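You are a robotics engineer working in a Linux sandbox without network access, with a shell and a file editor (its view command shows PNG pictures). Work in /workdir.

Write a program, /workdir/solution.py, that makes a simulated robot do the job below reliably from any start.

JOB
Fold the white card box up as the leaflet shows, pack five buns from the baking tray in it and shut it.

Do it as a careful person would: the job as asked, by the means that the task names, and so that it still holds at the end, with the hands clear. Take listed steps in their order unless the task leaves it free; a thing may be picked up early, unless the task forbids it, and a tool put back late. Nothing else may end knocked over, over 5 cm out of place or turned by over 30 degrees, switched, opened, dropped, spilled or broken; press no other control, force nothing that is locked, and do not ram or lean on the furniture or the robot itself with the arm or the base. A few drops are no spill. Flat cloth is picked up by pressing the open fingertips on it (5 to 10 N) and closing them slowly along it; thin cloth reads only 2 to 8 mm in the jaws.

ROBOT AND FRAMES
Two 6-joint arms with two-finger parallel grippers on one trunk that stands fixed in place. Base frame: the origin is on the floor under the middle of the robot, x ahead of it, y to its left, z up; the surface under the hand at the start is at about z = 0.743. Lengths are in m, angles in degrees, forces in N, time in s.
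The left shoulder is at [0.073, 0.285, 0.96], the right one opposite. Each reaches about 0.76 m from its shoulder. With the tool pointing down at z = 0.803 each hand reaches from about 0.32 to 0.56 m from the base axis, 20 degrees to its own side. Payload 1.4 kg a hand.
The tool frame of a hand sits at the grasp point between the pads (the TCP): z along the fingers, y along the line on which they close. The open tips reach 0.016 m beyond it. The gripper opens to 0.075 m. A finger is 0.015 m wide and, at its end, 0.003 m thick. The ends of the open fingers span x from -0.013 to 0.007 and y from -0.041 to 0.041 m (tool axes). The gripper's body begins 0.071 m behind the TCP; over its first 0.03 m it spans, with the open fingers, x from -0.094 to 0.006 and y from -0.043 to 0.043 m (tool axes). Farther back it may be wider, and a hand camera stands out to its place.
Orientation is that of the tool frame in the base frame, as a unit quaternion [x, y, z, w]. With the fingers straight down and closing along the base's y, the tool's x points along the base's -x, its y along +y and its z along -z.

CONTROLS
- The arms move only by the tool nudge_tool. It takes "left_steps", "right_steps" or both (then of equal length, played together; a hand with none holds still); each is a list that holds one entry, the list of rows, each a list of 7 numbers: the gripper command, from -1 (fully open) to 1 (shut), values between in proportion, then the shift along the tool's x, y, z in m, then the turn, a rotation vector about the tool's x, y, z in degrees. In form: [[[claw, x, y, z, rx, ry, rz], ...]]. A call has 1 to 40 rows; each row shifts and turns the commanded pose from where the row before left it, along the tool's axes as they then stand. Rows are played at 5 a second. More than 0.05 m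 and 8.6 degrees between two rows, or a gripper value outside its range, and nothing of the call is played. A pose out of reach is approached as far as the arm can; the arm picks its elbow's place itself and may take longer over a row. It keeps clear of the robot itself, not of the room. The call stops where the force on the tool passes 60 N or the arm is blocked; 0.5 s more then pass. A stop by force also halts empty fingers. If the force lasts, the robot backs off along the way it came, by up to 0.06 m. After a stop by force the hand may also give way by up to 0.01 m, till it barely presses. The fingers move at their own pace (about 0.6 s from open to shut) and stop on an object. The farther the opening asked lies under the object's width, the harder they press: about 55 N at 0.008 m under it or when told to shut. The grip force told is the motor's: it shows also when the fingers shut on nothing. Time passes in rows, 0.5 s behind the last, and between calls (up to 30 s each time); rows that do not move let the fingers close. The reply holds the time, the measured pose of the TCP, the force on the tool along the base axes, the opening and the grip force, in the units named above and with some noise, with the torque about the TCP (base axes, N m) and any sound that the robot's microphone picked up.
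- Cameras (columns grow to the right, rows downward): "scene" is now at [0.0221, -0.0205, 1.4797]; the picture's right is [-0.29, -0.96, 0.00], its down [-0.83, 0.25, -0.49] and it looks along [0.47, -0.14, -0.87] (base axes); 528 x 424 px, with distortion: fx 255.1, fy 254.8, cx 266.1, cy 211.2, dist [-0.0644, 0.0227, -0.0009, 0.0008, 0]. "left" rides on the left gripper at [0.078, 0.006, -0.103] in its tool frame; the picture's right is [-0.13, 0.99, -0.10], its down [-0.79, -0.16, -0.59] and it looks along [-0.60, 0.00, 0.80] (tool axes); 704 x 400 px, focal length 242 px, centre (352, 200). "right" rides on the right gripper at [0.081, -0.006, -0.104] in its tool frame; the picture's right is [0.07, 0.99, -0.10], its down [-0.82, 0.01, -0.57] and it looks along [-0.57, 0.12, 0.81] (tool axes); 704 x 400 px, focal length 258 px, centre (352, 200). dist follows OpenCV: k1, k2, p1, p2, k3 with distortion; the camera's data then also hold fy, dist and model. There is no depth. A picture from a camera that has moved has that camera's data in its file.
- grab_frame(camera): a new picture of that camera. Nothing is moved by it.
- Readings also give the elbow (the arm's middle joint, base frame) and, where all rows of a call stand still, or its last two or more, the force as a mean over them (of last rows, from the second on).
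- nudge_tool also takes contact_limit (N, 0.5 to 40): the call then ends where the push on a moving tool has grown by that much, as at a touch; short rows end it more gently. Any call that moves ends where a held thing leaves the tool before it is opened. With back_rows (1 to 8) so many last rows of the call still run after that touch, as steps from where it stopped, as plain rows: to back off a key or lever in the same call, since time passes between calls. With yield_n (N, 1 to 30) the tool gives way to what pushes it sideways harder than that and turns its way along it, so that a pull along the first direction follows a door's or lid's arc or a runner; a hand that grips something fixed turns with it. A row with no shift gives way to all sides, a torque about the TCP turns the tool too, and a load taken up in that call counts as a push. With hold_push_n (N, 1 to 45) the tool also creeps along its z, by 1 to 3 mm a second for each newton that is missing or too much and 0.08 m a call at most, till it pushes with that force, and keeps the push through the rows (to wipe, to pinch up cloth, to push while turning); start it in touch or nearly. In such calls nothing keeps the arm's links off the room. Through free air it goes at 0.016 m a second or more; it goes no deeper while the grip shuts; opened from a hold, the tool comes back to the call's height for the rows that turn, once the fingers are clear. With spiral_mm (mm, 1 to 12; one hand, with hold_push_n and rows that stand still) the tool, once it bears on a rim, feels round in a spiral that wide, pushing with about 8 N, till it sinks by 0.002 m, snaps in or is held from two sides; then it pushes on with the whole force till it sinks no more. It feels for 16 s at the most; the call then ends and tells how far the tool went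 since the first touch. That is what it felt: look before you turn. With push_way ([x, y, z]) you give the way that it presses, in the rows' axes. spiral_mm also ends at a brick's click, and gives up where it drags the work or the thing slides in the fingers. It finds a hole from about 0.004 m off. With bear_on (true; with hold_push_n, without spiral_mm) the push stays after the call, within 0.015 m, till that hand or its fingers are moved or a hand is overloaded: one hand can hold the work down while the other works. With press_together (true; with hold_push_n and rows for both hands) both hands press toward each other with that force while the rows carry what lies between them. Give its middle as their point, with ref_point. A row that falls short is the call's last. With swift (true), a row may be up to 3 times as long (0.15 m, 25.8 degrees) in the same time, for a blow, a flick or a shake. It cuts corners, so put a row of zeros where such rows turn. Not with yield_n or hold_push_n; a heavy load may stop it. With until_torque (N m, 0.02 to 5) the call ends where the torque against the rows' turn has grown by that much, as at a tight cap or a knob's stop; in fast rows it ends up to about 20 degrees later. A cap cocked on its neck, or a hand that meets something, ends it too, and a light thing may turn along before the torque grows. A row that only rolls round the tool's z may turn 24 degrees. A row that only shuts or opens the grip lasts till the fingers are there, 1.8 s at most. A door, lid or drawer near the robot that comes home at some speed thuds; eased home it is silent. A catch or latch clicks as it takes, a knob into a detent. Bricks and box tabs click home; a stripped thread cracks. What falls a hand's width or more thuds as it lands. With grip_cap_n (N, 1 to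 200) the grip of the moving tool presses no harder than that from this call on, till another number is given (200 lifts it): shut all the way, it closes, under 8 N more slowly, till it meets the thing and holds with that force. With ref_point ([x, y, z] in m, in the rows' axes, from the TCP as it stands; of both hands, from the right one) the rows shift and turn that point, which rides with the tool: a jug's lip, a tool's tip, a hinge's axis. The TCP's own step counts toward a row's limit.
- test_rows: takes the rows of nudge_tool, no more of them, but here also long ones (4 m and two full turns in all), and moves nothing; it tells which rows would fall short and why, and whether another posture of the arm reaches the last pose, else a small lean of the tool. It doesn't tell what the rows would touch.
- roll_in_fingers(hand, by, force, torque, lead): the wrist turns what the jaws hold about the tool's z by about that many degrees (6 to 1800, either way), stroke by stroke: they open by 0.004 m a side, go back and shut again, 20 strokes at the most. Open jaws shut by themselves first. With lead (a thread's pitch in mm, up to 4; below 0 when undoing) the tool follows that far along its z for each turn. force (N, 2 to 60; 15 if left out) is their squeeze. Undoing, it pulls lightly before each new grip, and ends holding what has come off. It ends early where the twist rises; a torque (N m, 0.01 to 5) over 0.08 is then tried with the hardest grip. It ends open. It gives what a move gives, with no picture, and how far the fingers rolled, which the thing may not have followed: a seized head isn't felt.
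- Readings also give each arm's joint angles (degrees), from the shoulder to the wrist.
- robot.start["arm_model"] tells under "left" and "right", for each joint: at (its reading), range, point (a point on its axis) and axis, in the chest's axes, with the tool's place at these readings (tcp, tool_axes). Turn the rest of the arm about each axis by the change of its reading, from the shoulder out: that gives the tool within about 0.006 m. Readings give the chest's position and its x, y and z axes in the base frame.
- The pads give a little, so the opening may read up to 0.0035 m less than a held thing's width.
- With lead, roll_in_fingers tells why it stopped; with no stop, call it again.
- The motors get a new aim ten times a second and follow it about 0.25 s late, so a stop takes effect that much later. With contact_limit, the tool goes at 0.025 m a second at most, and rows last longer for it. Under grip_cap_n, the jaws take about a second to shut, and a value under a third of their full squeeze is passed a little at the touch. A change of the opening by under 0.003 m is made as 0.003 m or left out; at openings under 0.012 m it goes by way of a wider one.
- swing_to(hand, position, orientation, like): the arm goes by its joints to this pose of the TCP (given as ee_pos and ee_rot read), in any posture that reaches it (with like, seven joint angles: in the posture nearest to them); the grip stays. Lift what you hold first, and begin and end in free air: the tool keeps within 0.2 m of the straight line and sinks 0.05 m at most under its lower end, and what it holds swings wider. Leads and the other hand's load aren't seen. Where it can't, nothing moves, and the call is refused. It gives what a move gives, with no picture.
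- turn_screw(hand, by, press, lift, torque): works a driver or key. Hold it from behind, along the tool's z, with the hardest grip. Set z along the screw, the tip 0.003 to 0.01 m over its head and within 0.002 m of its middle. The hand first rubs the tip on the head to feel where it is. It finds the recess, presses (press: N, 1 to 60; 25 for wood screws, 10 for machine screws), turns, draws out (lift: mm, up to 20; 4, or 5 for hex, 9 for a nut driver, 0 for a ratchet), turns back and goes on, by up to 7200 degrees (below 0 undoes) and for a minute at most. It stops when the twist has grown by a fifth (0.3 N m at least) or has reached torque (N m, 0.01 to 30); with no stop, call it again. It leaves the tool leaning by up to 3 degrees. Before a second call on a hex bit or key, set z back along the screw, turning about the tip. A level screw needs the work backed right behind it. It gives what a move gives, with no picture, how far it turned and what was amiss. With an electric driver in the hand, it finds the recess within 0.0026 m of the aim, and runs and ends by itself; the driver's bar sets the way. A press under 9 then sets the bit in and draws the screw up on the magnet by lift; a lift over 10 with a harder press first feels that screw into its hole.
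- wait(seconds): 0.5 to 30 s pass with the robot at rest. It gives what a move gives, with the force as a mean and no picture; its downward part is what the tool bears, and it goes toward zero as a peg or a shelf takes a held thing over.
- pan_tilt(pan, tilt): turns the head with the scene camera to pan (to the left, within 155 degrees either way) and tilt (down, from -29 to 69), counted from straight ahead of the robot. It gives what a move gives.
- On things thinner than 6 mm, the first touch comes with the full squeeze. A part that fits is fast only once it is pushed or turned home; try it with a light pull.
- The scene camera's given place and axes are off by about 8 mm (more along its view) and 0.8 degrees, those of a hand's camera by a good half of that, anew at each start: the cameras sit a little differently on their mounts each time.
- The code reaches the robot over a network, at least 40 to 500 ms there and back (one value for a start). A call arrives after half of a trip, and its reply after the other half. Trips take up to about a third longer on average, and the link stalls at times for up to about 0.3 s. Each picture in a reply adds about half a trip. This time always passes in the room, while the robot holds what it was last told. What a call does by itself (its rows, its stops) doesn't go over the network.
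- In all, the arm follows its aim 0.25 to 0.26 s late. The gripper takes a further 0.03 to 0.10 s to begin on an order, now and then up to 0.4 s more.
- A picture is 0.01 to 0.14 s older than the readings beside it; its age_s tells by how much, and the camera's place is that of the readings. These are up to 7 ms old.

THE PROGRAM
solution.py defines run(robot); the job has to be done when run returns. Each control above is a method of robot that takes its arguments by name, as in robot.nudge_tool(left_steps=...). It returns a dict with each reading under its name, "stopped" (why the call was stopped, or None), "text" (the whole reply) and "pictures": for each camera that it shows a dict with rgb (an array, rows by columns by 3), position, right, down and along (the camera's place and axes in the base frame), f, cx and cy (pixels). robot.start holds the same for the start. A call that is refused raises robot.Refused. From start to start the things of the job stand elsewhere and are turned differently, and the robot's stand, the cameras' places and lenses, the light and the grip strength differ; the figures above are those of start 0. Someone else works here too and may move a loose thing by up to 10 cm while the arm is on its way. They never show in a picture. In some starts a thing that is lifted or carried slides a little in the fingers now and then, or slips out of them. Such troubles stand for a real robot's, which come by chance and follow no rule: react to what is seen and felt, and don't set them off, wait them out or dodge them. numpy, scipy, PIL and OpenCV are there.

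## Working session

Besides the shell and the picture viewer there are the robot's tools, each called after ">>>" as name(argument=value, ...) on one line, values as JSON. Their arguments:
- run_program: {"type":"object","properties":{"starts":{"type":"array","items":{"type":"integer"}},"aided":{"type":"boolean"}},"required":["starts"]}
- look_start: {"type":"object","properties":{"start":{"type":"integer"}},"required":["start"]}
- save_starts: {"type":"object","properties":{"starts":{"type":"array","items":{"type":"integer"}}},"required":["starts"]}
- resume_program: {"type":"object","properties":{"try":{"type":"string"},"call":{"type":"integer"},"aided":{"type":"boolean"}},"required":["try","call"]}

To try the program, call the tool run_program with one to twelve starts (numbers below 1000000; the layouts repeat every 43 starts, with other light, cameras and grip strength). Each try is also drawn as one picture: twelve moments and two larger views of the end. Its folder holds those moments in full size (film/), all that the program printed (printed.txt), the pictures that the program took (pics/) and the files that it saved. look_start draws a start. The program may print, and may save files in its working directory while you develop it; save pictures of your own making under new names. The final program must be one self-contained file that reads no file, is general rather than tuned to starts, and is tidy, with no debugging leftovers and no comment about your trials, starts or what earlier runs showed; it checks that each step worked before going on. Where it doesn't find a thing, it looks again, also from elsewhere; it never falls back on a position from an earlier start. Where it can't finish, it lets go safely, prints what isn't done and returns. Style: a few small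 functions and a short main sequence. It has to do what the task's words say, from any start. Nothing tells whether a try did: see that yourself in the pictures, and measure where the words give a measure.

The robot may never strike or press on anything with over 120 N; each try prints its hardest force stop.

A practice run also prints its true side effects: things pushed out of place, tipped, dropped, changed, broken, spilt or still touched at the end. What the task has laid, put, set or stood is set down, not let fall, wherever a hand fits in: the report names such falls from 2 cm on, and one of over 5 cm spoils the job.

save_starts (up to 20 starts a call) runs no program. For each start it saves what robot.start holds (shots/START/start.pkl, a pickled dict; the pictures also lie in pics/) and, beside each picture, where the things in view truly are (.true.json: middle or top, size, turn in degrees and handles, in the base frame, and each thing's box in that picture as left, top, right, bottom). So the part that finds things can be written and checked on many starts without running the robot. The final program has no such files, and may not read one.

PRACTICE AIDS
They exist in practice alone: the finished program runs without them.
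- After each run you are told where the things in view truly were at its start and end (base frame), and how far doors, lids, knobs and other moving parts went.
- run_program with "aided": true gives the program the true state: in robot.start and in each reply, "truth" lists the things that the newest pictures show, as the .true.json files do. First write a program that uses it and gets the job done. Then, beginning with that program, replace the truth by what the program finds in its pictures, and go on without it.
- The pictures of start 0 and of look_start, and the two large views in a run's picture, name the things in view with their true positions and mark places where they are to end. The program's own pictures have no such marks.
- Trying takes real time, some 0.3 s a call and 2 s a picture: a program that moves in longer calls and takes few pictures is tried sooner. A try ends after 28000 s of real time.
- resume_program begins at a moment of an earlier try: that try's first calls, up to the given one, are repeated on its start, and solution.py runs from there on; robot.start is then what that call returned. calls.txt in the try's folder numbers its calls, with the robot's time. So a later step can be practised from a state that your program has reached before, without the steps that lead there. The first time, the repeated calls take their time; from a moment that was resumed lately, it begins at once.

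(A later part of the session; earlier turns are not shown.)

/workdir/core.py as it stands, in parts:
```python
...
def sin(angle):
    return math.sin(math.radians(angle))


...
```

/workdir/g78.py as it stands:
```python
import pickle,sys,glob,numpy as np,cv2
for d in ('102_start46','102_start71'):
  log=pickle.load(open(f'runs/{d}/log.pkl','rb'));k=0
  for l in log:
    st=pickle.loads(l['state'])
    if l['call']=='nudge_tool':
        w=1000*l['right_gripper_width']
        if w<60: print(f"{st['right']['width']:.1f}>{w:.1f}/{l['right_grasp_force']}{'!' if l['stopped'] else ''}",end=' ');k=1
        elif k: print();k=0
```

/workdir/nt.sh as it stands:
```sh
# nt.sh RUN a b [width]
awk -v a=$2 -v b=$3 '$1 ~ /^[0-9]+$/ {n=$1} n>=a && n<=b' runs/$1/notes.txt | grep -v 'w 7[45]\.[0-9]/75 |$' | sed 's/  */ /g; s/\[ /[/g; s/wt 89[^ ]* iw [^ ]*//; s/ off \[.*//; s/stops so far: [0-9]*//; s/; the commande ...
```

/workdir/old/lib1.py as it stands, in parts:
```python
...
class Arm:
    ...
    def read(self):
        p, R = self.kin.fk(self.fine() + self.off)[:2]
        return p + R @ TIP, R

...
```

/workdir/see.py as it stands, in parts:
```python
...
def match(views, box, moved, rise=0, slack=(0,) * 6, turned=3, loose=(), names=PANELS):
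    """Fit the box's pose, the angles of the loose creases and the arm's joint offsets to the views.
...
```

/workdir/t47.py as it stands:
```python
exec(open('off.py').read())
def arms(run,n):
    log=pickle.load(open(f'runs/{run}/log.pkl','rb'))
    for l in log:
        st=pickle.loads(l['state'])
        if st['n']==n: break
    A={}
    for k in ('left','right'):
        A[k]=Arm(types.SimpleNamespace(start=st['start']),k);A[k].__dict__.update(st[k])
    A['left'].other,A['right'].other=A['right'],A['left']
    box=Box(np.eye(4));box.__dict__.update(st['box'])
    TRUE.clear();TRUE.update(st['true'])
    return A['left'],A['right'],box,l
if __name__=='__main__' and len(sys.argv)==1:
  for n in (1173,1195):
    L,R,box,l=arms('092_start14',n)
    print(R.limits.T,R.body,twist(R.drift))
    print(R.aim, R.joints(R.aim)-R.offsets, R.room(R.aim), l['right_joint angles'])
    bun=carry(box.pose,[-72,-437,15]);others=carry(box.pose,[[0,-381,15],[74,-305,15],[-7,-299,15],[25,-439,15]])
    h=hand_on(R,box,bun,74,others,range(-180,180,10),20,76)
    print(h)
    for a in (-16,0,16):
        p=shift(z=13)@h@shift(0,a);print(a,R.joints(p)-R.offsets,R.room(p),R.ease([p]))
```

```bash
cd /workdir && ./nt.sh 106_start111 1650 1700 150; echo; ./nt.sh 106_start111 1752 1800 150; for r in 106_start99 106_start110 104_start48; do echo $r; n=$(grep '^## 9' runs/$r/notes.txt | awk '{print $5}'); ./nt.sh $r $((n+38)) $((n+86)) 150; done
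```

```text
1650 2130s l [6 82 105] err [6 0 12 -2 -2 0] w 74.9/75 F[0 4 7] g1 | 398 140 737 -11 LB92 RB94 bw66 lid59 Lw90 Rw89
1652 2131s l [-2 75 79] err [-2 -3 -3 -1 1 -1] w 74.2/75 | 396 142 737 -11 LB89 RB92 wt82 iw97 bw78 lid58
1654 2132s l [-1 75 78] err [-1 -2 6 -2 0 0] w 74.2/75 F[-2 1 7] g0 | 396 141 737 -11 lid59
1656 2134s l [3 71 77] err [3 -4 11 -2 -1 0] w 74.2/75 F[0 1 9] g0 | 398 140 737 -12 RB91 bw80 lid60
1658 2135s l [7 68 75] err [7 -3 14 -1 -2 0] w 74.2/75 F[0 1 13] g0 | 401 139 737 -13 RB89 bw82 lid62
1660 2136s l [15 67 73] err [15 -2 18 -1 -4 0] w 74.2/75 F[-3 1 15] g0 | 408 139 737 -14 bw83 lid64
1662 2138s r [0 -136 88] err [0 -4 0 0 0 0] w 0.0/0 |
1664 2139s r [0 -115 85] err [0 0 -1 0 0 0] w 0.0/0 F[-5 -4 1] g16 |
1666 2141s r [2 -107 78] err [2 2 0 0 0 0] w 0.0/0 |
1668 2142s r [0 -103 73] err [0 0 0 0 0 0] w 0.0/0 |
1670 2143s r [0 -95 69] err [0 -1 1 0 0 0] w 0.0/0 F[-5 -5 1] g16 |
1672 2144s r [0 -89 64] err [0 -3 -2 0 0 -1] w 0.0/0 F[-4 -4 1] g16 | fl46
1674 2146s r [-3 -88 62] err [-3 -9 -4 -1 1 -1] w 0.0/0 F[-6 -7 0] g16 | fl51
1676 2147s r [0 -84 58] err [0 -11 -8 -2 1 -1] w 0.0/0 F[-5 -7 -1] g16 | 410 141 737 -14 fl58
1678 2148s r [0 -83 58] err [0 -10 -6 -2 1 -1] w 0.0/0 F[-3 -7 -1] g16 | 411 142 737 -14
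1680 2150s l [17 71 72] err [17 4 19 -1 -4 0] w 74.9/75 F[-1 5 18] g0 | 411 143 737 -14 lid65 fl55
1682 2151s l [18 71 70] err [18 4 20 -1 -5 0] w 74.9/75 F[0 5 21] g0 | 413 145 737 -15 lid66 fl47
1684 2152s l [21 73 69] err [21 6 21 0 -5 -1] w 74.9/75 F[-2 8 23] g0 | 416 148 737 -15 bw84 lid69 fl33
1686 2153s l [22 75 67] err [22 8 21 1 -6 -1] w 74.9/75 F[-2 6 23] g0 | 419 151 737 -15 bw85 lid72 fl16
1688 2154s l [25 75 65] err [25 9 22 2 -6 -1] w 74.9/75 F[-4 5 23] g1 | 422 153 737 -16 lid74 fl-2
1690 2157s r [-1 -137 74] err [-1 -2 -1 0 0 -1] w 0.0/0 | 424 153 737 -15 lid75
1692 2159s l [23 74 57] err [23 7 17 4 -5 -2] w 74.2/75 F[-2 2 26] g0 | 425 153 737 -15 bw86 lid78
1694 2160s l [22 72 56] err [22 6 19 4 -6 -2] w 74.2/75 F[-2 2 28] g0 | lid79
1696 2161s l [26 72 55] err [26 5 22 4 -6 -2] w 74.2/75 F[-6 2 30] g0 | 429 151 737 -16
1699 2168s l [-206 324 245] err [0 2 -2 0 0 0] w 74.9/75 | 407 144 737 -13 lid53
 stays_down -0.11
!! FAILED the lid sprang open ['shut_the_lid:1206']

1752 2220s l [6 82 105] err [6 0 13 -1 -1 1] w 74.9/75 F[-4 2 6] g1 | 410 138 737 -14 LB91 RB92 bw66 lid59 Rw88
1754 2221s l [-2 75 80] err [-2 -3 -2 0 1 0] w 74.9/75 | 408 140 737 -14 LB89 RB90 bw79
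1756 2222s l [-1 75 75] err [-1 -2 3 -1 1 0] w 74.5/75 F[-4 0 6] g0 | 409 140 737 -14 bw80 lid60
1758 2224s l [2 71 74] err [2 -3 8 -1 0 0] w 74.5/75 F[3 2 5] g0 | 411 138 737 -14 RB89 bw81 lid61
1760 2225s l [6 70 72] err [6 -2 11 0 -1 0] w 74.2/75 F[2 1 10] g0 | 414 137 737 -15 bw82 lid63
1762 2226s l [11 68 70] err [11 0 14 0 -2 0] w 74.2/75 F[0 1 14] g0 | 418 136 737 -16 bw83 lid66
1764 2228s r [1 -135 89] err [1 -3 1 0 0 0] w 0.0/0 |
1766 2229s r [0 -115 86] err [0 0 0 0 0 0] w 0.0/0 |
1768 2230s r [0 -110 78] err [0 -1 0 0 0 0] w 0.0/0 |
1770 2232s r [-1 -103 73] err [-1 0 0 0 0 0] w 0.0/0 |
1772 2233s r [0 -95 70] err [0 -1 2 0 0 0] w 0.0/0 | 418 137 737 -16 fl2
1774 2234s r [1 -93 66] err [1 -7 0 -1 0 0] w 0.0/0 | 423 140 737 -17 bw84 lid67
1776 2235s r [2 -88 64] err [2 -9 -2 -1 1 -1] w 0.0/0 F[-6 -10 3] g33 | 427 146 737 -18 lid68 fl-4
1778 2237s r [1 -72 71] err [1 1 5 1 0 0] w 0.0/0 F[-2 -5 3] g33 | 429 151 737 -19 lid69 fl-25
1780 2238s r [0 -69 69] err [0 4 5 1 0 0] w 0.0/0 | 430 154 737 -20 lid70 fl-27
1782 2239s l [24 84 67] err [24 16 14 5 -6 0] w 74.2/75 F[0 3 16] g0 | lid71 fl-29
1784 2240s l [21 81 64] err [21 14 13 4 -5 0] w 74.2/75 F[1 5 21] g0 | 430 153 737 -20 bw85 lid72 fl-35
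1786 2242s l [20 76 63] err [20 10 15 4 -5 0] w 74.2/75 F[0 5 18] g0 | 429 150 737 -20 lid73 fl-44
1788 2243s l [19 74 62] err [19 7 17 3 -5 -1] w 74.2/75 F[0 6 21] g0 | bw88 lid72 fl-50
1790 2244s l [19 71 62] err [19 5 19 2 -5 -1] w 74.2/75 F[1 5 21] g0 | 430 150 737 -20 LB90 RB90 bw90 lid70 fl-56
1792 2247s r [1 -139 75] err [1 -4 0 -1 0 0] w 0.0/0 | 430 149 737 -20 bw89 lid73 fl-10
1794 2248s l [17 69 56] err [17 3 16 4 -4 -2] w 74.2/75 F[1 3 25] g0 | 429 148 737 -20 bw90 lid74
1796 2250s l [17 69 53] err [17 2 16 4 -4 -2] w 74.2/75 F[0 2 26] g0 | lid76
1798 2251s l [17 72 52] err [17 5 19 5 -4 -2] w 74.2/75 F[-2 3 32] g0 | LB89 RB89 bw86 lid81
106_start99
1287 1663s l [1 75 86] err [1 -3 4 -1 0 0] w 74.9/75 | lid35
1289 1664s l [0 74 74] err [0 -2 2 -1 0 0] w 74.9/75 | lid43
1291 1665s l [0 72 67] err [0 -2 1 -1 0 0] w 74.9/75 | lid51
1293 1666s l [0 70 62] err [0 -2 0 -1 0 0] w 74.9/75 | lid58
1295 1668s l [0 67 56] err [0 -1 0 -1 0 0] w 74.9/75 | lid67
1297 1669s r [2 -134 89] err [2 -2 1 0 0 0] w 0.0/0 |
1299 1671s r [0 -115 85] err [0 0 -1 0 0 0] w 0.0/0 |
1301 1672s r [1 -110 78] err [1 -1 0 0 0 0] w 0.0/0 | lid68 fl52
1303 1673s r [1 -107 71] err [1 -4 -2 -1 0 0] w 0.0/0 | bw89 lid69 fl60
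1305 1674s r [0 -100 65] err [0 -6 -3 -1 0 0] w 0.0/0 | fl72
1307 1676s r [0 -94 61] err [0 -8 -5 -2 0 0] w 0.0/0 F[-2 -6 -1] g41 | fl83
1309 1677s r [0 -84 62] err [0 -5 -4 -1 0 0] w 0.0/0 | lid68 fl95
1311 1678s r [0 -75 64] err [0 -2 -2 -1 0 0] w 0.0/0 | bw90 lid66 fl108
1313 1679s r [0 -72 64] err [0 1 0 0 0 0] w 0.0/0 | fl112
1315 1680s l [0 69 57] err [0 1 4 -1 0 0] w 74.9/75 F[-2 3 6] g0 | fl115
1317 1682s l [0 68 57] err [0 1 6 -2 0 0] w 74.9/75 F[-2 5 10] g0 | lid65 fl116
1319 1683s l [0 68 56] err [0 1 8 -2 0 0] w 74.9/75 F[-3 7 14] g1 | lid66
1321 1684s l [0 68 53] err [0 1 8 -2 0 0] w 74.9/75 F[-1 6 14] g0 | lid70 fl114
1323 1685s l [0 67 49] err [0 1 6 -1 0 0] w 74.9/75 F[-1 8 15] g0 | bw89 lid78 fl111
1325 1688s r [1 -136 76] err [1 -1 1 0 0 0] w 0.0/0 | LB89 bw87 lid92 fl87
1327 1689s l [1 66 36] err [1 0 -4 0 0 0] w 74.9/75 F[-2 3 11] g0 | LB93 RB93 bw90 fl88
1329 1690s l [1 66 37] err [1 -1 -1 -1 0 0] w 74.9/75 F[-2 6 13] g1 | LB94 RB94 bw91 lid91 fl89
1331 1692s l [1 65 36] err [1 -1 3 -1 0 0] w 74.9/75 F[-3 6 16] g1 |
1334 1698s l [-191 344 243] err [1 1 -1 0 0 0] w 74.9/75 | Ls90 Rs90 lid94 Rw93 fl86
 stays_down 0.95
106_start110
1262 1522s l [0 75 85] err [0 -3 3 -1 0 0] w 75.0/75 | wt85 lid37
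1264 1523s l [0 73 74] err [0 -4 2 -1 0 0] w 75.0/75 | lid44
1266 1524s l [-1 73 67] err [-1 -1 0 -1 0 0] w 75.0/75 | lid52
1268 1525s l [-1 70 62] err [-1 -1 1 0 0 0] w 75.0/75 | lid59
1270 1526s l [-1 69 55] err [-1 0 0 0 1 0] w 75.0/75 | lid67
1272 1528s r [-1 -135 85] err [-1 -3 -3 0 0 0] w 0.0/0 |
1274 1529s r [1 -115 87] err [1 0 1 0 0 0] w 0.0/0 |
1276 1530s r [1 -109 79] err [1 0 1 1 0 0] w 0.0/0 |
1278 1531s r [0 -107 71] err [0 -4 -2 0 0 0] w 0.0/0 | lid68 fl49
1280 1532s r [0 -101 62] err [0 -7 -6 -1 0 0] w 0.0/0 | bw89 lid69 fl63
1282 1533s r [0 -96 60] err [0 -10 -6 -1 1 0] w 0.0/0 F[-2 -6 0] g11 | 387 136 737 -7 fl72
1284 1534s r [0 -87 61] err [0 -8 -5 -1 0 0] w 0.0/0 F[-4 -9 -2] g11 | RB89 bw88 lid67 fl83
1286 1535s r [-1 -74 64] err [-1 -1 -2 0 0 0] w 0.0/0 | RB90 bw89 lid65 fl103
1288 1536s r [-1 -72 65] err [-1 1 1 0 0 0] w 0.0/0 | bw90 lid64 fl106
1290 1537s l [1 69 58] err [1 1 5 -2 0 0] w 75.0/75 F[0 3 6] g1 | 387 135 737 -8 lid63 fl108
1292 1538s l [4 67 59] err [4 0 8 -2 -1 0] w 75.0/75 F[-2 6 10] g1 | 389 132 737 -9 fl113
1294 1540s l [5 66 58] err [5 -1 10 -3 -1 0] w 75.0/75 F[-1 6 12] g1 | 389 131 737 -9 lid64 fl117
1296 1541s l [4 65 56] err [4 -1 11 -2 -1 0] w 75.0/75 F[-3 5 16] g1 | 390 131 737 -9 lid67 fl115
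1298 1542s l [5 65 53] err [5 -1 10 -2 -1 0] w 75.0/75 F[-2 5 17] g1 | lid71 fl113
1300 1544s r [-1 -139 72] err [-1 -4 -3 0 0 0] w 0.0/0 | 386 137 737 -9 bw88 lid94 fl85
1302 1545s l [-1 69 35] err [-1 3 -5 1 1 1] w 75.0/75 F[-1 2 18] g1 | bw90 lid92 fl89
1304 1546s l [0 68 36] err [0 1 -2 -1 1 1] w 75.0/75 F[-2 5 16] g1 | 386 136 737 -9
1306 1547s l [2 66 35] err [2 -1 2 -1 0 0] w 75.0/75 F[-3 5 18] g0 | 388 134 737 -9
1309 1554s l [-176 339 246] err [2 0 1 0 0 0] w 74.7/75 | 385 137 737 -8 Ls90 Rs90 lid94 fl85
 stays_down 0.77
104_start48
1452 1951s l [0 74 85] err [0 -5 3 -1 0 -1] w 75.0/75 | 452 136 736 -5 lid40
1454 1953s l [-1 74 74] err [-1 -3 2 -1 0 0] w 75.0/75 | lid46
1456 1954s l [-1 72 66] err [-1 -2 0 -1 1 0] w 75.0/75 | 452 137 736 -5 lid55
1458 1956s l [-1 72 59] err [-1 1 -2 -1 1 0] w 75.0/75 | 452 140 736 -5 lid64
1460 1957s l [-1 70 54] err [-1 2 -2 -1 1 0] w 75.0/75 | lid71
1462 1959s r [-1 -133 87] err [-1 -1 -1 0 0 0] w 0.0/0 | 452 141 736 -5
1464 1960s r [0 -115 88] err [0 0 2 0 0 0] w 0.0/0 |
1466 1962s r [1 -110 78] err [1 -1 0 0 0 0] w 0.0/0 |
1468 1963s r [0 -105 71] err [0 -2 -2 -1 0 0] w 0.0/0 F[-5 -5 1] g36 | 453 142 736 -5 lid72 fl53
1470 1964s r [0 -101 65] err [0 -7 -3 -1 0 0] w 0.0/0 F[-6 -5 0] g35 | fl62
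1472 1966s r [0 -93 61] err [0 -7 -5 -2 0 -1] w 0.0/0 F[-4 -7 -2] g36 | fl74
1474 1967s r [0 -86 60] err [0 -7 -6 -1 0 -1] w 0.0/0 | 453 143 736 -5 fl85
1476 1968s r [0 -75 63] err [0 -2 -3 -1 0 0] w 0.0/0 | 453 142 736 -6 lid70 fl99
1478 1970s r [0 -71 64] err [0 2 0 0 0 0] w 0.0/0 | fl104
1480 1971s l [3 72 57] err [3 4 4 0 0 1] w 75.0/75 | 456 142 736 -7
1482 1973s l [5 69 57] err [5 2 7 -1 -1 0] w 75.0/75 F[-2 3 6] g0 | 456 139 736 -8 lid69 fl109
1484 1974s l [7 65 58] err [7 -1 9 -2 -1 0] w 75.0/75 F[2 4 8] g0 | 457 135 736 -9 fl115
1486 1976s l [7 65 57] err [7 -1 11 -2 -1 0] w 75.0/75 F[1 4 11] g0 | 458 135 736 -9 lid70
1488 1977s l [7 66 52] err [7 0 10 -1 -1 0] w 75.0/75 F[-2 4 13] g0 | 458 137 736 -9 lid76 fl113
1490 1980s r [0 -136 74] err [0 -1 -1 0 0 0] w 0.0/0 | 447 141 736 -9 RB89 bw88 lid94 fl86
1492 1981s l [-5 65 36] err [-5 -1 -4 0 1 -1] w 75.0/75 F[2 1 10] g0 | 446 136 736 -10
1494 1983s l [-2 61 36] err [-2 -6 -1 -2 1 -1] w 75.0/75 F[-1 2 10] g1 | 448 131 736 -10
1496 1984s l [-1 61 36] err [-1 -6 2 -2 1 -1] w 75.0/75 F[-3 1 12] g0 | 449 131 736 -10 LB89 fl85
1499 1990s l [-223 349 224] err [1 0 1 0 0 0] w 75.0/75 | 447 140 736 -9 Rs90
 stays_down 0.52
!! FAILED the lid sprang open ['shut_the_lid:1179']
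```

```bash
cd /workdir && python3 hb.py 106_start108; echo; n=$(grep '^## 8' runs/106_start108/notes.txt | awk '{print $5}'); ./nt.sh 106_start108 $n $((n+150)) 170 | grep -v '^ buns' | head -60
```

```text
106_108 1031 r s47 lean20: w41.6g1.9(12,11)t0 w41.6g2.1(12,11)t0 
106_108 1049 r s47 lean20: w40.9g1.9(14,10)t0 w40.9g1.7(13,10)t0 w40.9g2.3(11,5)t0 
106_108 1067 l s47 lean4: w42.2g1.9(1,13)t0 w42.2g1.6(1,13)t0 w42.2g2.2(-6,14)t1 
106_108 1084 r s47 lean20: w38.3g3.9(13,10)t0 w38.3g3.5(12,10)t0 w38.6g3.6(11,6)t1 
106_108 1102 l s47 lean4: w40.9g2.9(3,13)t0 w40.9g2.9(3,13)t0 w40.9g2.5(-7,15)t0 
106_108 1122 r s47 lean20: w38.9g4.6(12,12)t0 w38.9g4.7(11,12)t0 w38.9g4.3(10,7)t3 w38.9g4.7(9,7)t2 
106_108 1142 r s47 lean20: w35.3g13.5(15,10)t0 w33.7g3.5(14,9)t0 w33.7g3.3(10,7)t1 
106_108 1160 r s47 lean20: w37.3g3.4(13,11)t0 w37.3g4.0(13,11)t0 w37.3g3.9(9,6)t2
1031 1577s r [15 -273 1] err [0 -1 -1 0 0 0] w 41.6/0 |
 took [70. 68.] lean 20
1033 1580s r [16 -272 12] err [1 0 0 0 0 0] w 41.6/0 |
1036 1584s r [14 -214 39] err [14 -219 36 -1 0 -26] w 11.9/0 | stopped in row 7 (right hand): the held thing left the tool
 ?? fail right lost its hold ['attempt', 'pack_the_buns', 'move_bun', 'go']
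1038 1587s r [8 -225 65] err [-1 -3 -2 0 0 0] w 55.1/55 |
1049 1614s r [11 -280 2] err [-1 -1 0 0 0 0] w 40.9/0 |
 took [61. 70.] lean 20
1051 1617s r [11 -279 12] err [-1 0 0 0 0 0] w 40.9/0 |
1054 1624s r [-3 5 7] err [-3 0 4 0 0 0] w 40.9/0 F[-3 -6 4] g2 |
1056 1628s r [-1 -6 31] err [-1 -1 -1 0 0 0] w 54.8/55 |
1067 1656s l [0 5 2] err [-1 -1 0 0 0 0] w 42.2/0 | 387 139 732 -8
 took [66. 73.] lean 4
1069 1658s l [0 5 12] err [0 -1 0 0 0 0] w 42.2/0 |
1071 1664s l [36 54 3] err [-1 -1 0 0 0 0] w 42.2/0 |
1073 1667s l [36 55 34] err [-1 -2 1 0 0 0] w 55.4/55 |
1084 1696s r [34 -185 2] err [-1 0 0 0 0 0] w 38.3/0 |
 took [43. 80.] lean 20
1086 1698s r [34 -185 13] err [0 1 1 0 0 0] w 38.3/0 |
1089 1707s r [-1 7 6] err [-1 2 3 0 0 0] w 38.6/0 F[4 5 -1] g4 |
1091 1710s r [0 -5 32] err [0 0 1 0 0 0] w 54.5/55 |
1102 1739s l [2 6 2] err [0 -1 0 0 0 0] w 40.9/0 | 386 141 732 -8
 took [65. 73.] lean 4
1104 1741s l [1 7 11] err [-1 0 -1 0 0 0] w 40.9/0 |
1106 1748s l [-38 54 1] err [-1 -1 -2 0 0 0] w 40.9/0 |
1108 1751s l [-37 55 32] err [0 -2 -1 0 0 0] w 54.8/55 | 388 141 732 -8
1110 1760s l [-189 329 250] err [0 0 -3 0 0 0] w 74.9/75 | Rw92
1122 1783s r [110 -251 1] err [-2 0 -1 0 0 0] w 38.9/0 |
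 took [82. 88.] lean 20
1124 1785s r [111 -250 11] err [-1 0 -1 0 0 0] w 38.9/0 |
1127 1795s r [-4 5 25] err [-4 0 21 0 0 0] w 38.9/0 |
1129 1797s r [-3 6 6] err [-3 1 1 0 0 0] w 38.9/0 F[4 6 1] g5 |
1131 1800s r [-2 -8 30] err [-2 -1 -2 0 0 0] w 54.8/55 |
1142 1830s r [151 -302 2] err [-1 0 0 0 0 0] w 35.3/0 |
 took [83. 80.] lean 20
1144 1832s r [151 -302 12] err [0 1 0 0 0 0] w 33.7/0 |
1147 1841s r [36 -44 6] err [-1 1 3 0 0 0] w 33.7/0 |
1149 1844s r [38 -56 31] err [1 0 0 0 0 0] w 54.5/55 F[4 5 0] g0 |
1160 1873s r [183 -258 1] err [0 0 -1 0 0 0] w 37.3/0 |
 took [76. 82.] lean 20
1162 1875s r [184 -257 11] err [0 0 -1 0 0 0] w 37.3/0 |
1165 1885s r [-37 -46 7] err [0 -1 4 0 0 0] w 37.3/0 |
1167 1888s r [-36 -57 30] err [1 -2 -2 0 0 0] w 55.1/55 |
## 9 pack_the_buns call 1170 box 388 141 732 -8 Ls89 Rs?89 LF?90 RF?90 LB88 RB88 fw?89 wt?83 iw?96 bw34 Lw92 Rw92 fl39
 approach 0.74 pose err [-1.2 8.2 -2.5 -0.3]  fl 43/39
```

```bash
cd /workdir && cat > lid.py <<'E'
# lid/flap angles through the flap stage
import sys,glob,re,math
for p in sys.argv[1:]:
  for d in sorted(glob.glob(f'runs/{p}*')):
    try: L=open(d+'/notes.txt').read().split('\n')
    except: continue
    a={};on=False;out=[];k=0
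    for l in L:
        if l.startswith('## 9'): on=True
        if '|' in l or l.startswith('##'):
            for n,v in re.findall(r' (bw|lid|fl)\??(-?\d+)',l.split('|')[-1]): a[n]=int(v)
        if not on: continue
        m=re.match(r'\d+ \d+s r \[\s*(-?\d+)\s+(-?\d+)\s+(-?\d+)\]',l)
        if m and a.get('lid',0)>40 and k<9:
            k+=1;t=a['bw']+a['lid'];r=math.radians
            z=49.8+182.3*math.sin(r(t))+40.4*math.sin(r(t+a['fl']))
            out.append(f"{t}/{a['fl']}({z-int(m[3]):.0f})")
        if 'stays_down' in l: out.append(l.split()[-1]);break
    if out: print(d[5:].replace('start',''),*out)
E
python3 lid.py 09 10; cat x11.py; cat g79.py
```

```text
092_0 155/43(28) 156/43(26) 156/44(32) 156/52(33) 156/65(33) 156/75(33) 154/88(33) 152/102(33) 152/110(31) 0.93
092_10 158/41(17) 159/41(15) 159/41(22) 161/46(20) 160/58(23) 160/69(23) 159/81(21) 157/93(22) 156/101(22) 0.96
092_12 156/36(32) 156/36(30) 156/36(38) 156/43(40) 157/55(36) 156/65(37) 154/80(37) 151/98(36) 151/101(37) 0.94
092_2 158/42(17) 158/42(16) 158/44(24) 159/54(23) 159/66(24) 159/76(22) 158/85(22) 155/104(25) 155/110(24) 0.97
092_20 155/35(34) 155/35(33) 156/36(37) 157/43(37) 158/53(35) 157/64(38) 154/80(37) 152/94(36) 152/106(32) 0.98
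092_35 158/42(16) 158/42(19) 158/42(26) 159/53(23) 159/62(24) 158/73(26) 157/87(24) 156/100(24) 156/105(21) 0.9
092_8 154/45(30) 154/45(31) 154/45(38) 154/45(44) 154/59(44) 154/67(43) 151/81(45) 150/92(43) 149/97(44) 0.66
094_44 158/40(19) 158/40(21) 158/41(27) 159/47(26) 159/58(28) 158/70(28) 157/82(25) 155/97(25) 154/106(25) 0.79
094_47 158/37(21) 158/37(23) 160/41(21) 160/49(23) 160/61(23) 160/71(21) 158/85(21) 156/102(20) 155/106(21) 0.75
094_57 159/39(14) 159/39(16) 160/39(21) 161/41(23) 162/53(21) 161/60(24) 159/70(26) 158/86(21) 156/98(21) 0.39
094_71 158/39(16) 159/39(16) 159/40(22) 161/45(20) 160/58(23) 160/69(21) 158/82(23) 157/95(22) 156/103(21) 0.94
094_80 160/38(15) 160/38(13) 162/43(12) 162/54(13) 162/67(13) 160/80(16) 159/94(14) 158/108(15) 157/110(17) 0.99
104_46 157/42(19) 157/42(23) 157/42(30) 157/49(30) 157/63(30) 158/74(26) 156/86(28) 154/99(28) 154/109(27) 0.97
104_48 161/51(1) 161/51(-0) 161/51(10) 162/53(12) 162/62(13) 162/74(12) 162/85(9) 160/99(9) 160/104(8) 0.52
104_49 158/40(23) 158/40(20) 158/40(28) 159/44(28) 159/55(29) 159/65(27) 157/76(29) 154/93(27) 154/97(28) 0.62
104_55 157/38(21) 157/38(24) 158/40(28) 158/48(28) 159/60(27) 158/70(28) 156/80(30) 153/103(28) 153/105(28) 0.92
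104_61 160/36(14) 161/36(11) 162/39(15) 163/49(12) 162/60(15) 162/74(13) 159/88(17) 158/106(13) 157/108(16) 0.91
104_63 159/38(15) 159/38(16) 159/38(25) 160/40(27) 162/53(21) 162/62(20) 159/78(23) 157/94(22) 156/98(22) 0.95
104_70 156/41(25) 156/41(24) 156/41(35) 156/50(35) 156/63(36) 156/73(33) 154/90(32) 152/102(32) 152/106(31) 0.95
104_71 158/41(19) 159/41(14) 159/41(23) 160/43(24) 160/54(25) 159/66(27) 158/82(23) 156/94(24) 155/99(24) 0.86
104_78 158/38(20) 158/38(22) 159/40(24) 160/46(23) 160/57(25) 159/67(27) 158/80(23) 155/95(26) 155/100(24) 0.88
106_101 157/37(24) 157/37(24) 157/38(32) 157/44(34) 159/58(28) 158/69(31) 156/81(29) 154/96(30) 153/105(28) 0.93
106_102 159/47(11) 159/47(11) 159/50(19) 159/58(20) 159/71(19) 159/81(18) 159/92(16) 158/104(16) 157/108(18) 0.99
106_103 159/48(11) 159/48(10) 161/53(9) 161/60(12) 162/72(8) 162/83(9) 160/93(14) 159/106(12) 159/109(11) 0.94
106_105 159/49(9) 159/49(10) 159/51(17) 159/61(17) 161/72(12) 160/82(14) 159/92(16) 158/105(15) 158/111(14) 0.96
106_107 156/41(25) 156/41(25) 156/41(33) 157/47(34) 158/60(30) 157/70(32) 155/85(29) 154/97(29) 153/105(30) 0.95
106_108 160/39(11) 160/39(12) 160/40(21) 161/44(21) 162/56(18) 160/65(24) 159/79(22) 157/94(21) 156/103(20) 0.93
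106_109 158/39(18) 158/39(19) 159/46(20) 160/55(19) 160/68(20) 160/77(18) 158/90(19) 157/106(18) 156/113(20) 0.87
106_110 157/40(24) 157/40(22) 157/40(30) 158/49(29) 158/63(30) 158/72(27) 155/83(32) 154/103(26) 154/106(25) 0.77
106_111 162/45(1) 162/45(1) 163/47(5) 164/53(4) 165/62(2) 166/72(-1) 167/81(-8) 167/81(-13) 168/81(-16) -0.21
106_93 161/48(-0) 161/48(4) 161/48(13) 163/49(10) 163/58(13) 163/65(12) 162/76(13) 160/89(14) 159/97(14) 0.89
106_97 159/38(18) 159/38(16) 160/38(23) 162/42(20) 161/55(22) 160/67(24) 158/83(22) 156/96(23) 156/100(21) 0.92
106_99 157/50(14) 157/50(18) 158/52(20) 158/60(22) 158/72(22) 158/83(22) 157/95(21) 156/108(20) 156/112(20) 0.95

def main(L, R, box, table):
    view = table.view()
    find_blank(view, box)
    seen = box.pose
    spots = [shift(0, -170, 90) @ turn(Z, 80) @ turn(Y, -15), shift(-60, -130, 120) @ turn(X, 15) @ turn(Z, 20), shift(30, -160, 120) @ turn(X, 20) @ turn(Z, 140)]
    calibrate(R, box, spots, 3)
    move = shift(*(R.reading() - R.pose())[:3, 3])
    R.rebase(move)
    box.pose = move @ box.pose
    table.drift = box.pose @ inv(seen) @ table.drift
    park(R)
    buns = sorted(find_buns(table.view(), box), key=lambda bun: norm(bun - R.foot[:3, 3]))
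    for k in range(72):
        try:
            if k % 18 == 0 or lost:
                hold = take_bun(R, box, buns[k // 18], 20)
                R.to(width=66, rows=4).go(GENTLE)
            lost = False
            say = lambda: f"{R.opening():.1f}/{R.grip():.1f}"
            mode = k % 4
            cap = (1.6, 2.2, 2.8, 3.5)[mode]
            R.to(width=0, rows=8).go(cap)
            out = [cap, say()]
            R.to(rows=(18, 12, 8, 5)[mode]).go(cap)
            out.append(say())
            cap = max(1.5, R.grip() / 2)
            try:
                R.to(shift(z=10) @ hold, step=4).to(rows=2).go(cap)
                out.append(say())
                R.to(hold, step=8).go(cap)
            except Failed as e:
                out.append(f"LOST {say()}")
                lost = True
            lost |= R.opening() < 33
            note("@@", k, *out)
            R.to(width=66 + k % 5, rows=4).go(GENTLE)
        except Failed as e:
            note("@@", k, e)
            lost = True
    park(R)
import glob,re,collections,numpy as np,sys
np.set_printoptions(precision=1,suppress=True,linewidth=170)
D=collections.defaultdict(list)
for f in sorted(glob.glob(f'runs/{sys.argv[1]}*/notes.txt')):
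    for l in open(f):
        if l.startswith('@@'):
            v=[float(x) for x in re.findall(r'[\d.]+',l)]
            if len(v)==8:
                D[v[1]].append(v[2:]+['LOST' in l])
                if max(v[3::2])>6.3 or 'LOST' in l or v[6]<v[4]-2: print(f[9:-10],l.strip())
            else: print(f[9:-10],l.strip())
for c,v in sorted(D.items()):
    v=np.array(v);print(c,len(v),'w8',np.percentile(v[:,0]-v[:,2],[5,50,95]),'g',np.percentile(v[:,3],[0,5,25,50,75,90,95,99,100]),'lifted',np.percentile(v[:,5],[0,5,50,95,100]),'lost',v[:,6].sum())
```

```bash
cd /workdir && python3 g79.py 105; python3 hb.py 106 104 2>/dev/null | awk '{print $1,$3,$4,$6,$7}' | sed 's/([^)]*)t[0-9]*//g' | awk '{a[$1]=a[$1]" "$2":"$4">"$5} END{for(k in a) print k, a[k]}' | sort | sed 's/w//g'
```

```text
start0 @@ 0 1.6 44.9/1.2 44.9/0.4 42.2/19.8
start0 @@ 48 1.6 46.5/1.8 46.5/2.1 41.3/2.3
start0 @@ 54 a bun is not where it was
start0 @@ 55 a bun is not where it was
start0 @@ 56 a bun is not where it was
start0 @@ 57 a bun is not where it was
start0 @@ 58 a bun is not where it was
start0 @@ 59 a bun is not where it was
start0 @@ 60 a bun is not where it was
start0 @@ 61 a bun is not where it was
start0 @@ 62 a bun is not where it was
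start0 @@ 63 a bun is not where it was
start0 @@ 64 a bun is not where it was
start0 @@ 65 a bun is not where it was
start0 @@ 66 a bun is not where it was
start0 @@ 67 a bun is not where it was
start0 @@ 68 a bun is not where it was
start0 @@ 69 a bun is not where it was
start0 @@ 70 a bun is not where it was
start0 @@ 71 a bun is not where it was
start43 @@ 0 1.6 45.1/1.7 45.1/0.6 40.6/3.9
start43 @@ 4 1.6 45.1/0.6 45.1/2.0 38.8/5.7
start43 @@ 27 3.5 38.5/6.5 38.5/6.2 38.5/5.7
start46 @@ 51 3.5 32.3/17.8 32.6/6.2 32.6/6.3
start49 @@ 8 1.6 48.7/0.8 48.7/1.2 45.0/12.2
start49 @@ 20 1.6 49.2/1.8 49.2/1.5 44.9/3.5
start49 @@ 48 1.6 46.9/1.6 46.9/1.6 LOST 44.2/0.7
start49 @@ 66 2.8 40.6/2.8 39.2/6.8 39.2/7.1
start49 @@ 69 2.2 37.1/2.0 38.4/6.8 38.4/6.8
start63 @@ 22 2.8 0.0/30.9 0.0/30.6 0.0/31.3
start63 @@ 41 2.2 42.2/2.1 42.2/2.7 LOST 31.3/6.0
start63 @@ 63 3.5 38.4/6.3 38.4/6.7 38.4/6.0
start71 @@ 36 1.6 54.1/1.5 54.1/0.4 49.5/1.7
1.6 140 w8 [0.  0.  0.2] g [0.4 0.9 1.5 2.1 2.6 3.3 4.1 5.2 6. ] lifted [ 0.5  1.   2.   4.4 19.8] lost 1.0
2.2 140 w8 [0. 0. 0.] g [1.  1.4 1.9 2.4 3.  4.  4.9 5.8 6.8] lifted [1.1 1.4 2.3 4.8 6.8] lost 1.0
2.8 139 w8 [0. 0. 0.] g [ 1.4  1.7  2.3  2.8  3.4  4.2  4.7  6.4 30.6] lifted [ 1.4  1.8  2.7  4.6 31.3] lost 0.0
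3.5 139 w8 [0. 0. 0.] g [2.  2.1 2.6 3.2 4.2 5.3 5.7 6.3 6.7] lifted [1.5 2.1 3.2 5.7 6.3] lost 0.0
  :>
104_45  r:46.6g3.5>46.6g2.9 l:47.7g2.8>47.7g2.6 r:47.7g2.1>47.7g2.3 r:46.6g3.4>46.6g3.3 l:47.7g2.8>47.7g2.7 r:47.7g2.6>47.7g3.1 l:44.0g4.2>44.0g4.4 r:47.7g2.9>47.7g2.8 l:47.7g2.5>47.7g3.2 r:47.0g3.4>47.0g3.3 r:47.0g3.9>47.0g3.7 l:47.4g2.3>47.4g2.2 l:47.0g2.7>47.0g3.0
104_46  r:43.2g3.1>43.2g3.7 l:42.8g4.3>42.8g4.9 r:43.2g3.5>43.2g3.0 l:43.5g4.6>43.5g4.2 r:43.5g2.5>43.5g3.3 r:44.5g3.8>44.5g3.6 r:43.5g4.0>43.5g3.8
104_48  r:44.2g2.8>44.2g2.9 l:42.2g4.8>42.2g4.4 r:45.9g2.7>45.9g2.5 l:44.3g3.2>44.3g3.3 r:43.5g4.3>43.5g4.6 r:43.2g4.5>43.2g4.3 r:43.0g3.1>43.0g3.1
104_49  r:44.5g3.9>44.5g3.3 l:47.6g2.3>47.6g2.8 r:44.4g3.8>44.4g3.4 l:46.2g3.0>46.2g2.8 r:45.3g3.0>45.3g4.1 r:46.9g2.6>46.9g2.4 r:47.0g3.2>47.0g3.1
104_53  r:48.6g5.0>48.6g5.2 l:49.8g3.1>49.8g3.3 l:47.1g5.2>47.1g5.6 l:48.3g5.4>48.3g4.7 l:50.5g3.8>50.3g3.2 l:51.7g2.5>51.7g2.0 l:50.3g3.7>50.3g3.7 l:50.5g3.6>50.5g3.2 l:49.2g4.0>49.2g3.8 l:48.1g4.4>48.1g4.8 l:47.1g5.6>46.9g5.4 l:46.2g7.5>46.2g7.3 l:48.5g4.3>48.5g4.8 l:46.2g7.6>46.2g7.3 l:50.7g3.2>50.7g3.0 l:50.3g3.6>50.3g3.4 l:47.3g5.4>47.3g5.6 l:48.1g3.9>48.1g3.5 l:47.7g4.5>47.7g5.0 l:46.0g8.3>46.4g7.1 l:50.9g3.4>50.9g3.0 l:49.6g3.9>49.6g3.4 l:49.0g6.0>49.0g5.6 l:50.5g3.2>50.5g3.4 l:47.9g4.8>47.9g4.6 l:47.3g4.8>47.1g4.5 l:47.9g4.4>47.9g4.2
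104_55  r:47.3g3.3>47.3g3.7 l:44.5g4.2>44.5g3.6 r:46.2g4.2>46.2g4.5 l:47.3g2.3>47.3g3.3 r:46.9g3.7>46.9g2.9 r:46.2g3.6>46.2g3.8 r:49.0g2.3>49.0g2.4
104_61  r:49.6g3.1>49.6g3.1 l:46.9g3.6>46.9g3.8 r:49.3g2.9>49.3g2.9 l:48.6g4.2>48.6g3.9 r:49.8g2.9>49.8g4.0 r:47.4g5.6>47.6g5.4 r:46.9g5.2>46.9g5.0
104_63  r:40.1g4.5>40.1g4.5 l:41.1g4.0>41.1g4.3 r:41.1g3.1>41.1g3.5 l:41.1g5.0>41.1g4.5 r:43.5g2.5>43.5g2.2 r:43.5g2.9>43.5g2.2 r:40.1g4.2>40.1g3.8 r:40.1g5.1>40.1g5.3
104_70  r:40.8g2.5>40.8g3.5 l:38.6g4.4>38.6g3.8 r:39.4g3.9>39.4g4.2 l:37.5g4.3>37.5g4.1 r:38.6g3.5>38.6g3.8 r:37.0g5.2>37.0g4.9 r:40.2g4.1>40.2g2.9
104_71  r:47.5g4.0>47.5g3.4 l:47.5g2.5>47.5g2.6 r:49.9g2.5>49.9g2.6 l:48.0g2.8>48.0g2.7 r:46.9g2.7>47.1g2.9 r:44.5g5.9>44.9g6.3 r:46.9g3.6>46.9g3.2
104_78  r:42.2g2.9>42.2g2.7 l:44.5g2.3>44.5g2.5 r:35.0g5.0>36.1g6.8 l:40.7g3.8>40.7g4.3 r:40.3g5.0>40.3g5.2 r:41.0g3.7>41.0g3.0 r:41.4g3.4>41.4g3.1
106_101  r:44.5g4.5>44.5g4.8 l:44.8g4.0>44.8g4.1 r:47.5g2.1>47.5g1.9 l:47.5g2.2>47.5g1.9 r:43.6g4.7>43.6g4.4 r:43.6g5.3>43.6g5.1 r:44.6g4.5>44.6g4.9
106_102  l:30.3g0.1> r:41.8g4.6>41.8g4.8 l:43.9g3.7>43.9g3.5 r:43.2g2.6>43.2g2.9 l:44.2g3.3>44.2g3.4 r:43.9g4.0>43.9g3.6 r:43.9g3.3>43.9g3.8 r:43.9g3.6>43.9g3.1
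106_103  l:15.1g0.2> r:45.0g3.8>45.0g4.1 l:43.6g4.8>43.6g5.7 r:42.8g3.7>42.8g4.8 l:46.4g2.3>46.4g2.3 r:43.6g6.2>43.6g5.9 r:43.6g4.5>43.6g4.1 r:44.6g3.4>44.6g3.2
106_105  r:43.7g3.1>43.7g3.1 l:42.2g3.7>42.2g3.5 r:43.3g2.7>43.3g3.0 l:43.7g2.6>43.7g2.9 r:43.7g2.6>43.7g3.0 r:42.2g3.8>42.2g3.5 r:43.7g3.4>43.7g3.2
106_107  r:44.4g2.5>44.4g2.5 l:42.1g6.6>42.1g5.2 r:43.2g4.0>43.2g4.2 l:46.7g2.7>46.7g1.9 r:46.7g1.6>46.7g1.5 r:42.3g5.1>42.3g4.6 r:46.7g1.9>46.7g2.5
106_108  r:41.6g1.9>41.6g2.1 r:40.9g1.9>40.9g1.7 l:42.2g1.9>42.2g1.6 r:38.3g3.9>38.3g3.5 l:40.9g2.9>40.9g2.9 r:38.9g4.6>38.9g4.7 r:35.3g13.5>33.7g3.5 r:37.3g3.4>37.3g4.0
106_109  r:41.1g2.6>41.1g3.0 l:40.8g2.8>40.8g3.2 r:39.1g3.2>39.1g3.4 l:41.5g2.3>41.5g2.0 r:42.5g1.7>42.5g2.3 r:41.1g2.1>41.1g2.3 r:40.8g2.7>40.8g2.8
106_110  r:40.8g4.4>40.8g4.5 l:41.4g3.6>41.1g3.6 r:43.8g1.8>43.8g1.9 l:40.8g3.3>40.8g3.6 r:43.5g2.1>43.8g2.3 r:40.8g4.6>40.8g4.3 r:43.2g2.1>43.2g2.1
106_111  r:43.6g3.2>43.6g3.5 l:43.9g3.5>43.9g3.9 r:43.6g3.3>43.6g2.8 l:44.6g3.1>44.6g3.2 r:41.0g6.6>41.0g22.3 r:44.3g4.5>44.3g4.5 r:44.6g2.4>44.6g2.1
106_93  r:49.4g3.1>49.4g3.0 l:47.6g2.4>47.6g3.2 r:48.0g2.9>47.9g3.2 l:47.6g2.5>47.6g3.1 r:46.9g3.5>46.9g3.9 r:50.6g2.2>50.6g2.2 r:48.2g2.8>48.2g1.9
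106_97  r:44.9g3.8>44.9g3.7 l:44.5g3.1>44.5g3.4 r:43.9g4.2>43.9g4.1 l:43.5g3.7>43.5g4.0 r:46.2g3.0>46.2g3.1 r:44.5g3.9>44.5g3.5 r:43.9g4.5>43.9g4.3
106_99  r:49.6g2.9>49.6g2.9 l:50.6g2.8>50.6g2.9 r:49.6g3.2>49.6g2.7 l:47.0g3.6>47.0g4.5 r:47.7g3.2>47.7g2.8 r:49.6g3.1>49.6g2.8 r:47.7g3.1>47.7g3.0
```

```bash
cd /workdir && python3 g78.py | cut -c1-330 | head -40; ls old; diff <(sed -n '/def take_bun/,/return arm.aim/p' old/r102/buns.py) <(sed -n '/def take_bun/,/return arm.aim/p' buns.py)
```

```text
54.0>54.4/1.4 49.2>49.3/1.6 44.8>42.8/4.4! 
54.0>54.1/0.2 47.8>46.9/1.1! 
54.0>54.1/0.4 48.0>47.9/1.2 43.0>42.8/1.3 38.1>38.1/0.1! 
54.0>54.1/0.5 48.1>46.9/2.2! 
54.0>54.1/0.8 48.5>48.6/1.0 43.2>43.5/2.1 39.4>40.1/0.8 33.9>32.6/4.8! 
54.0>53.7/0.1 47.6>45.9/1.6! 
54.0>54.1/0.4 48.0>46.6/1.7! 
54.0>53.7/0.0 47.5>47.6/0.1 41.1>40.8/1.0! 
54.0>53.7/0.0 47.5>39.1/6.5 47.5>47.3/0.8 42.0>41.1/3.4 38.8>38.8/1.0! 55.0>54.7/0.0 
54.0>54.1/0.1 47.6>47.9/0.1 41.2>41.1/0.3 35.1>32.3/7.0! 
54.0>54.1/0.1 47.6>46.2/1.4! 
54.0>54.1/0.3 47.9>47.9/1.4 43.1>36.4/15.8! 
54.0>54.1/0.1 47.6>47.9/0.1 41.2>41.1/1.0! 
54.0>53.7/0.1 47.6>47.9/0.1 41.2>41.1/0.4! 
54.0>53.7/0.1 47.6>47.6/0.1 41.2>39.8/0.7! 54.0>54.0/0.8 48.5>47.5/3.6! 
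54.0>52.4/1.8 49.8>49.8/2.3! 
54.0>53.9/0.1 47.6>46.6/3.9! 
54.0>53.9/0.7! 
54.0>53.9/0.3 47.9>46.6/3.8! 
54.0>53.7/0.5 48.1>47.3/3.1! 
54.0>54.0/0.6 48.2>46.6/3.1! 
54.0>53.9/0.5! 
54.0>53.9/0.9 48.6>47.4/2.8! 
54.0>54.1/0.4 48.0>48.4/2.1 44.1>44.2/2.4! 
54.0>53.9/0.8! 
54.0>53.6/0.0 47.5>46.9/3.5! 
54.0>54.0/0.3! 
54.0>54.0/0.8 48.5>48.8/1.5! 
54.0>53.7/0.1 47.6>48.1/2.2 43.9>44.1/5.0 43.9>44.1/5.2 43.9>44.1/5.1 43.9>44.1/5.1 43.9>44.1/5.6 43.9>44.1/4.6 58.1>58.0/0.1 
buns.py
cal.pkl
cal1.py
cal2.py
core.py
dev.py
e1.py
e10.py
e11.py
e12.py
e13.py
e14.py
e15.py
e16.py
e17.py
e18.py
e19.py
e2.py
e20.py
e21.py
e22.py
e23.py
e24.py
e25.py
e3.py
e4.py
e5.py
e6.py
e7.py
e8.py
e9.py
fold.py
fold0.py
fold1.py
fold2.py
job.py
lib1.py
mk.py
r088
r092
r094
r104
r106
reach.py
see.py
t1.py
t10.py
t11.py
t12.py
t13.py
t14.py
t2.py
t3.py
t4.py
t5.py
t6.py
t7.py
t8.py
t9.py
v3
v4
v5
v6
0a1,23
> def take_bun(arm, box, bun, lean):
>     """Ease the bun that is nearest to this place off the tray's rim, and close the fingers gently on its base."""
>     others, view = [], None
>     for count in range(5):
>         hold = hand_on(arm, box, bun, 76, others, range(-180, 180, 10), lean, 76, view)
>         arm.travel(arm.over(hold, box.level(68)), box.level(68 if count else OVER_LID)).to().go()
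>         view = glance(arm)
>         buns = find_buns(view, box)
>         if all(norm(other - bun) > 35 for other in buns):
>             buns += [other for other in find_buns(view, box, CRUST) if norm(other - bun) < 35]
>         buns.sort(key=lambda other: norm(other - bun))
>         if not buns or norm(buns[0] - bun) > 120:
>             raise Failed("a bun is not where it was")
>         before, bun, others = bun, buns[0], buns[1:]
>         if count and norm(bun - before) < 6:
>             break
>     hold = shift(*(bun - before)[:2]) @ hold
>     side = np.clip(8 * bare_floor(view, hold) @ (1, -1), -1, 1) * (beyond_walls(box, bun) > 0)
>     side *= arm.room(hold @ shift(0, 24 * side)) > 0
>     for aside, height in (0, 45), (0, 15), (24, 13), (12, 13), (12, 0):
>         arm.to(shift(z=height) @ hold @ shift(0, aside * side), 70, step=7, rows=3)
>     arm.to(rows=2).to(width=0, rows=10).go(GENTLE)
>     return arm.aimsed: can't read old/r102/buns.py: No such file or directory
```

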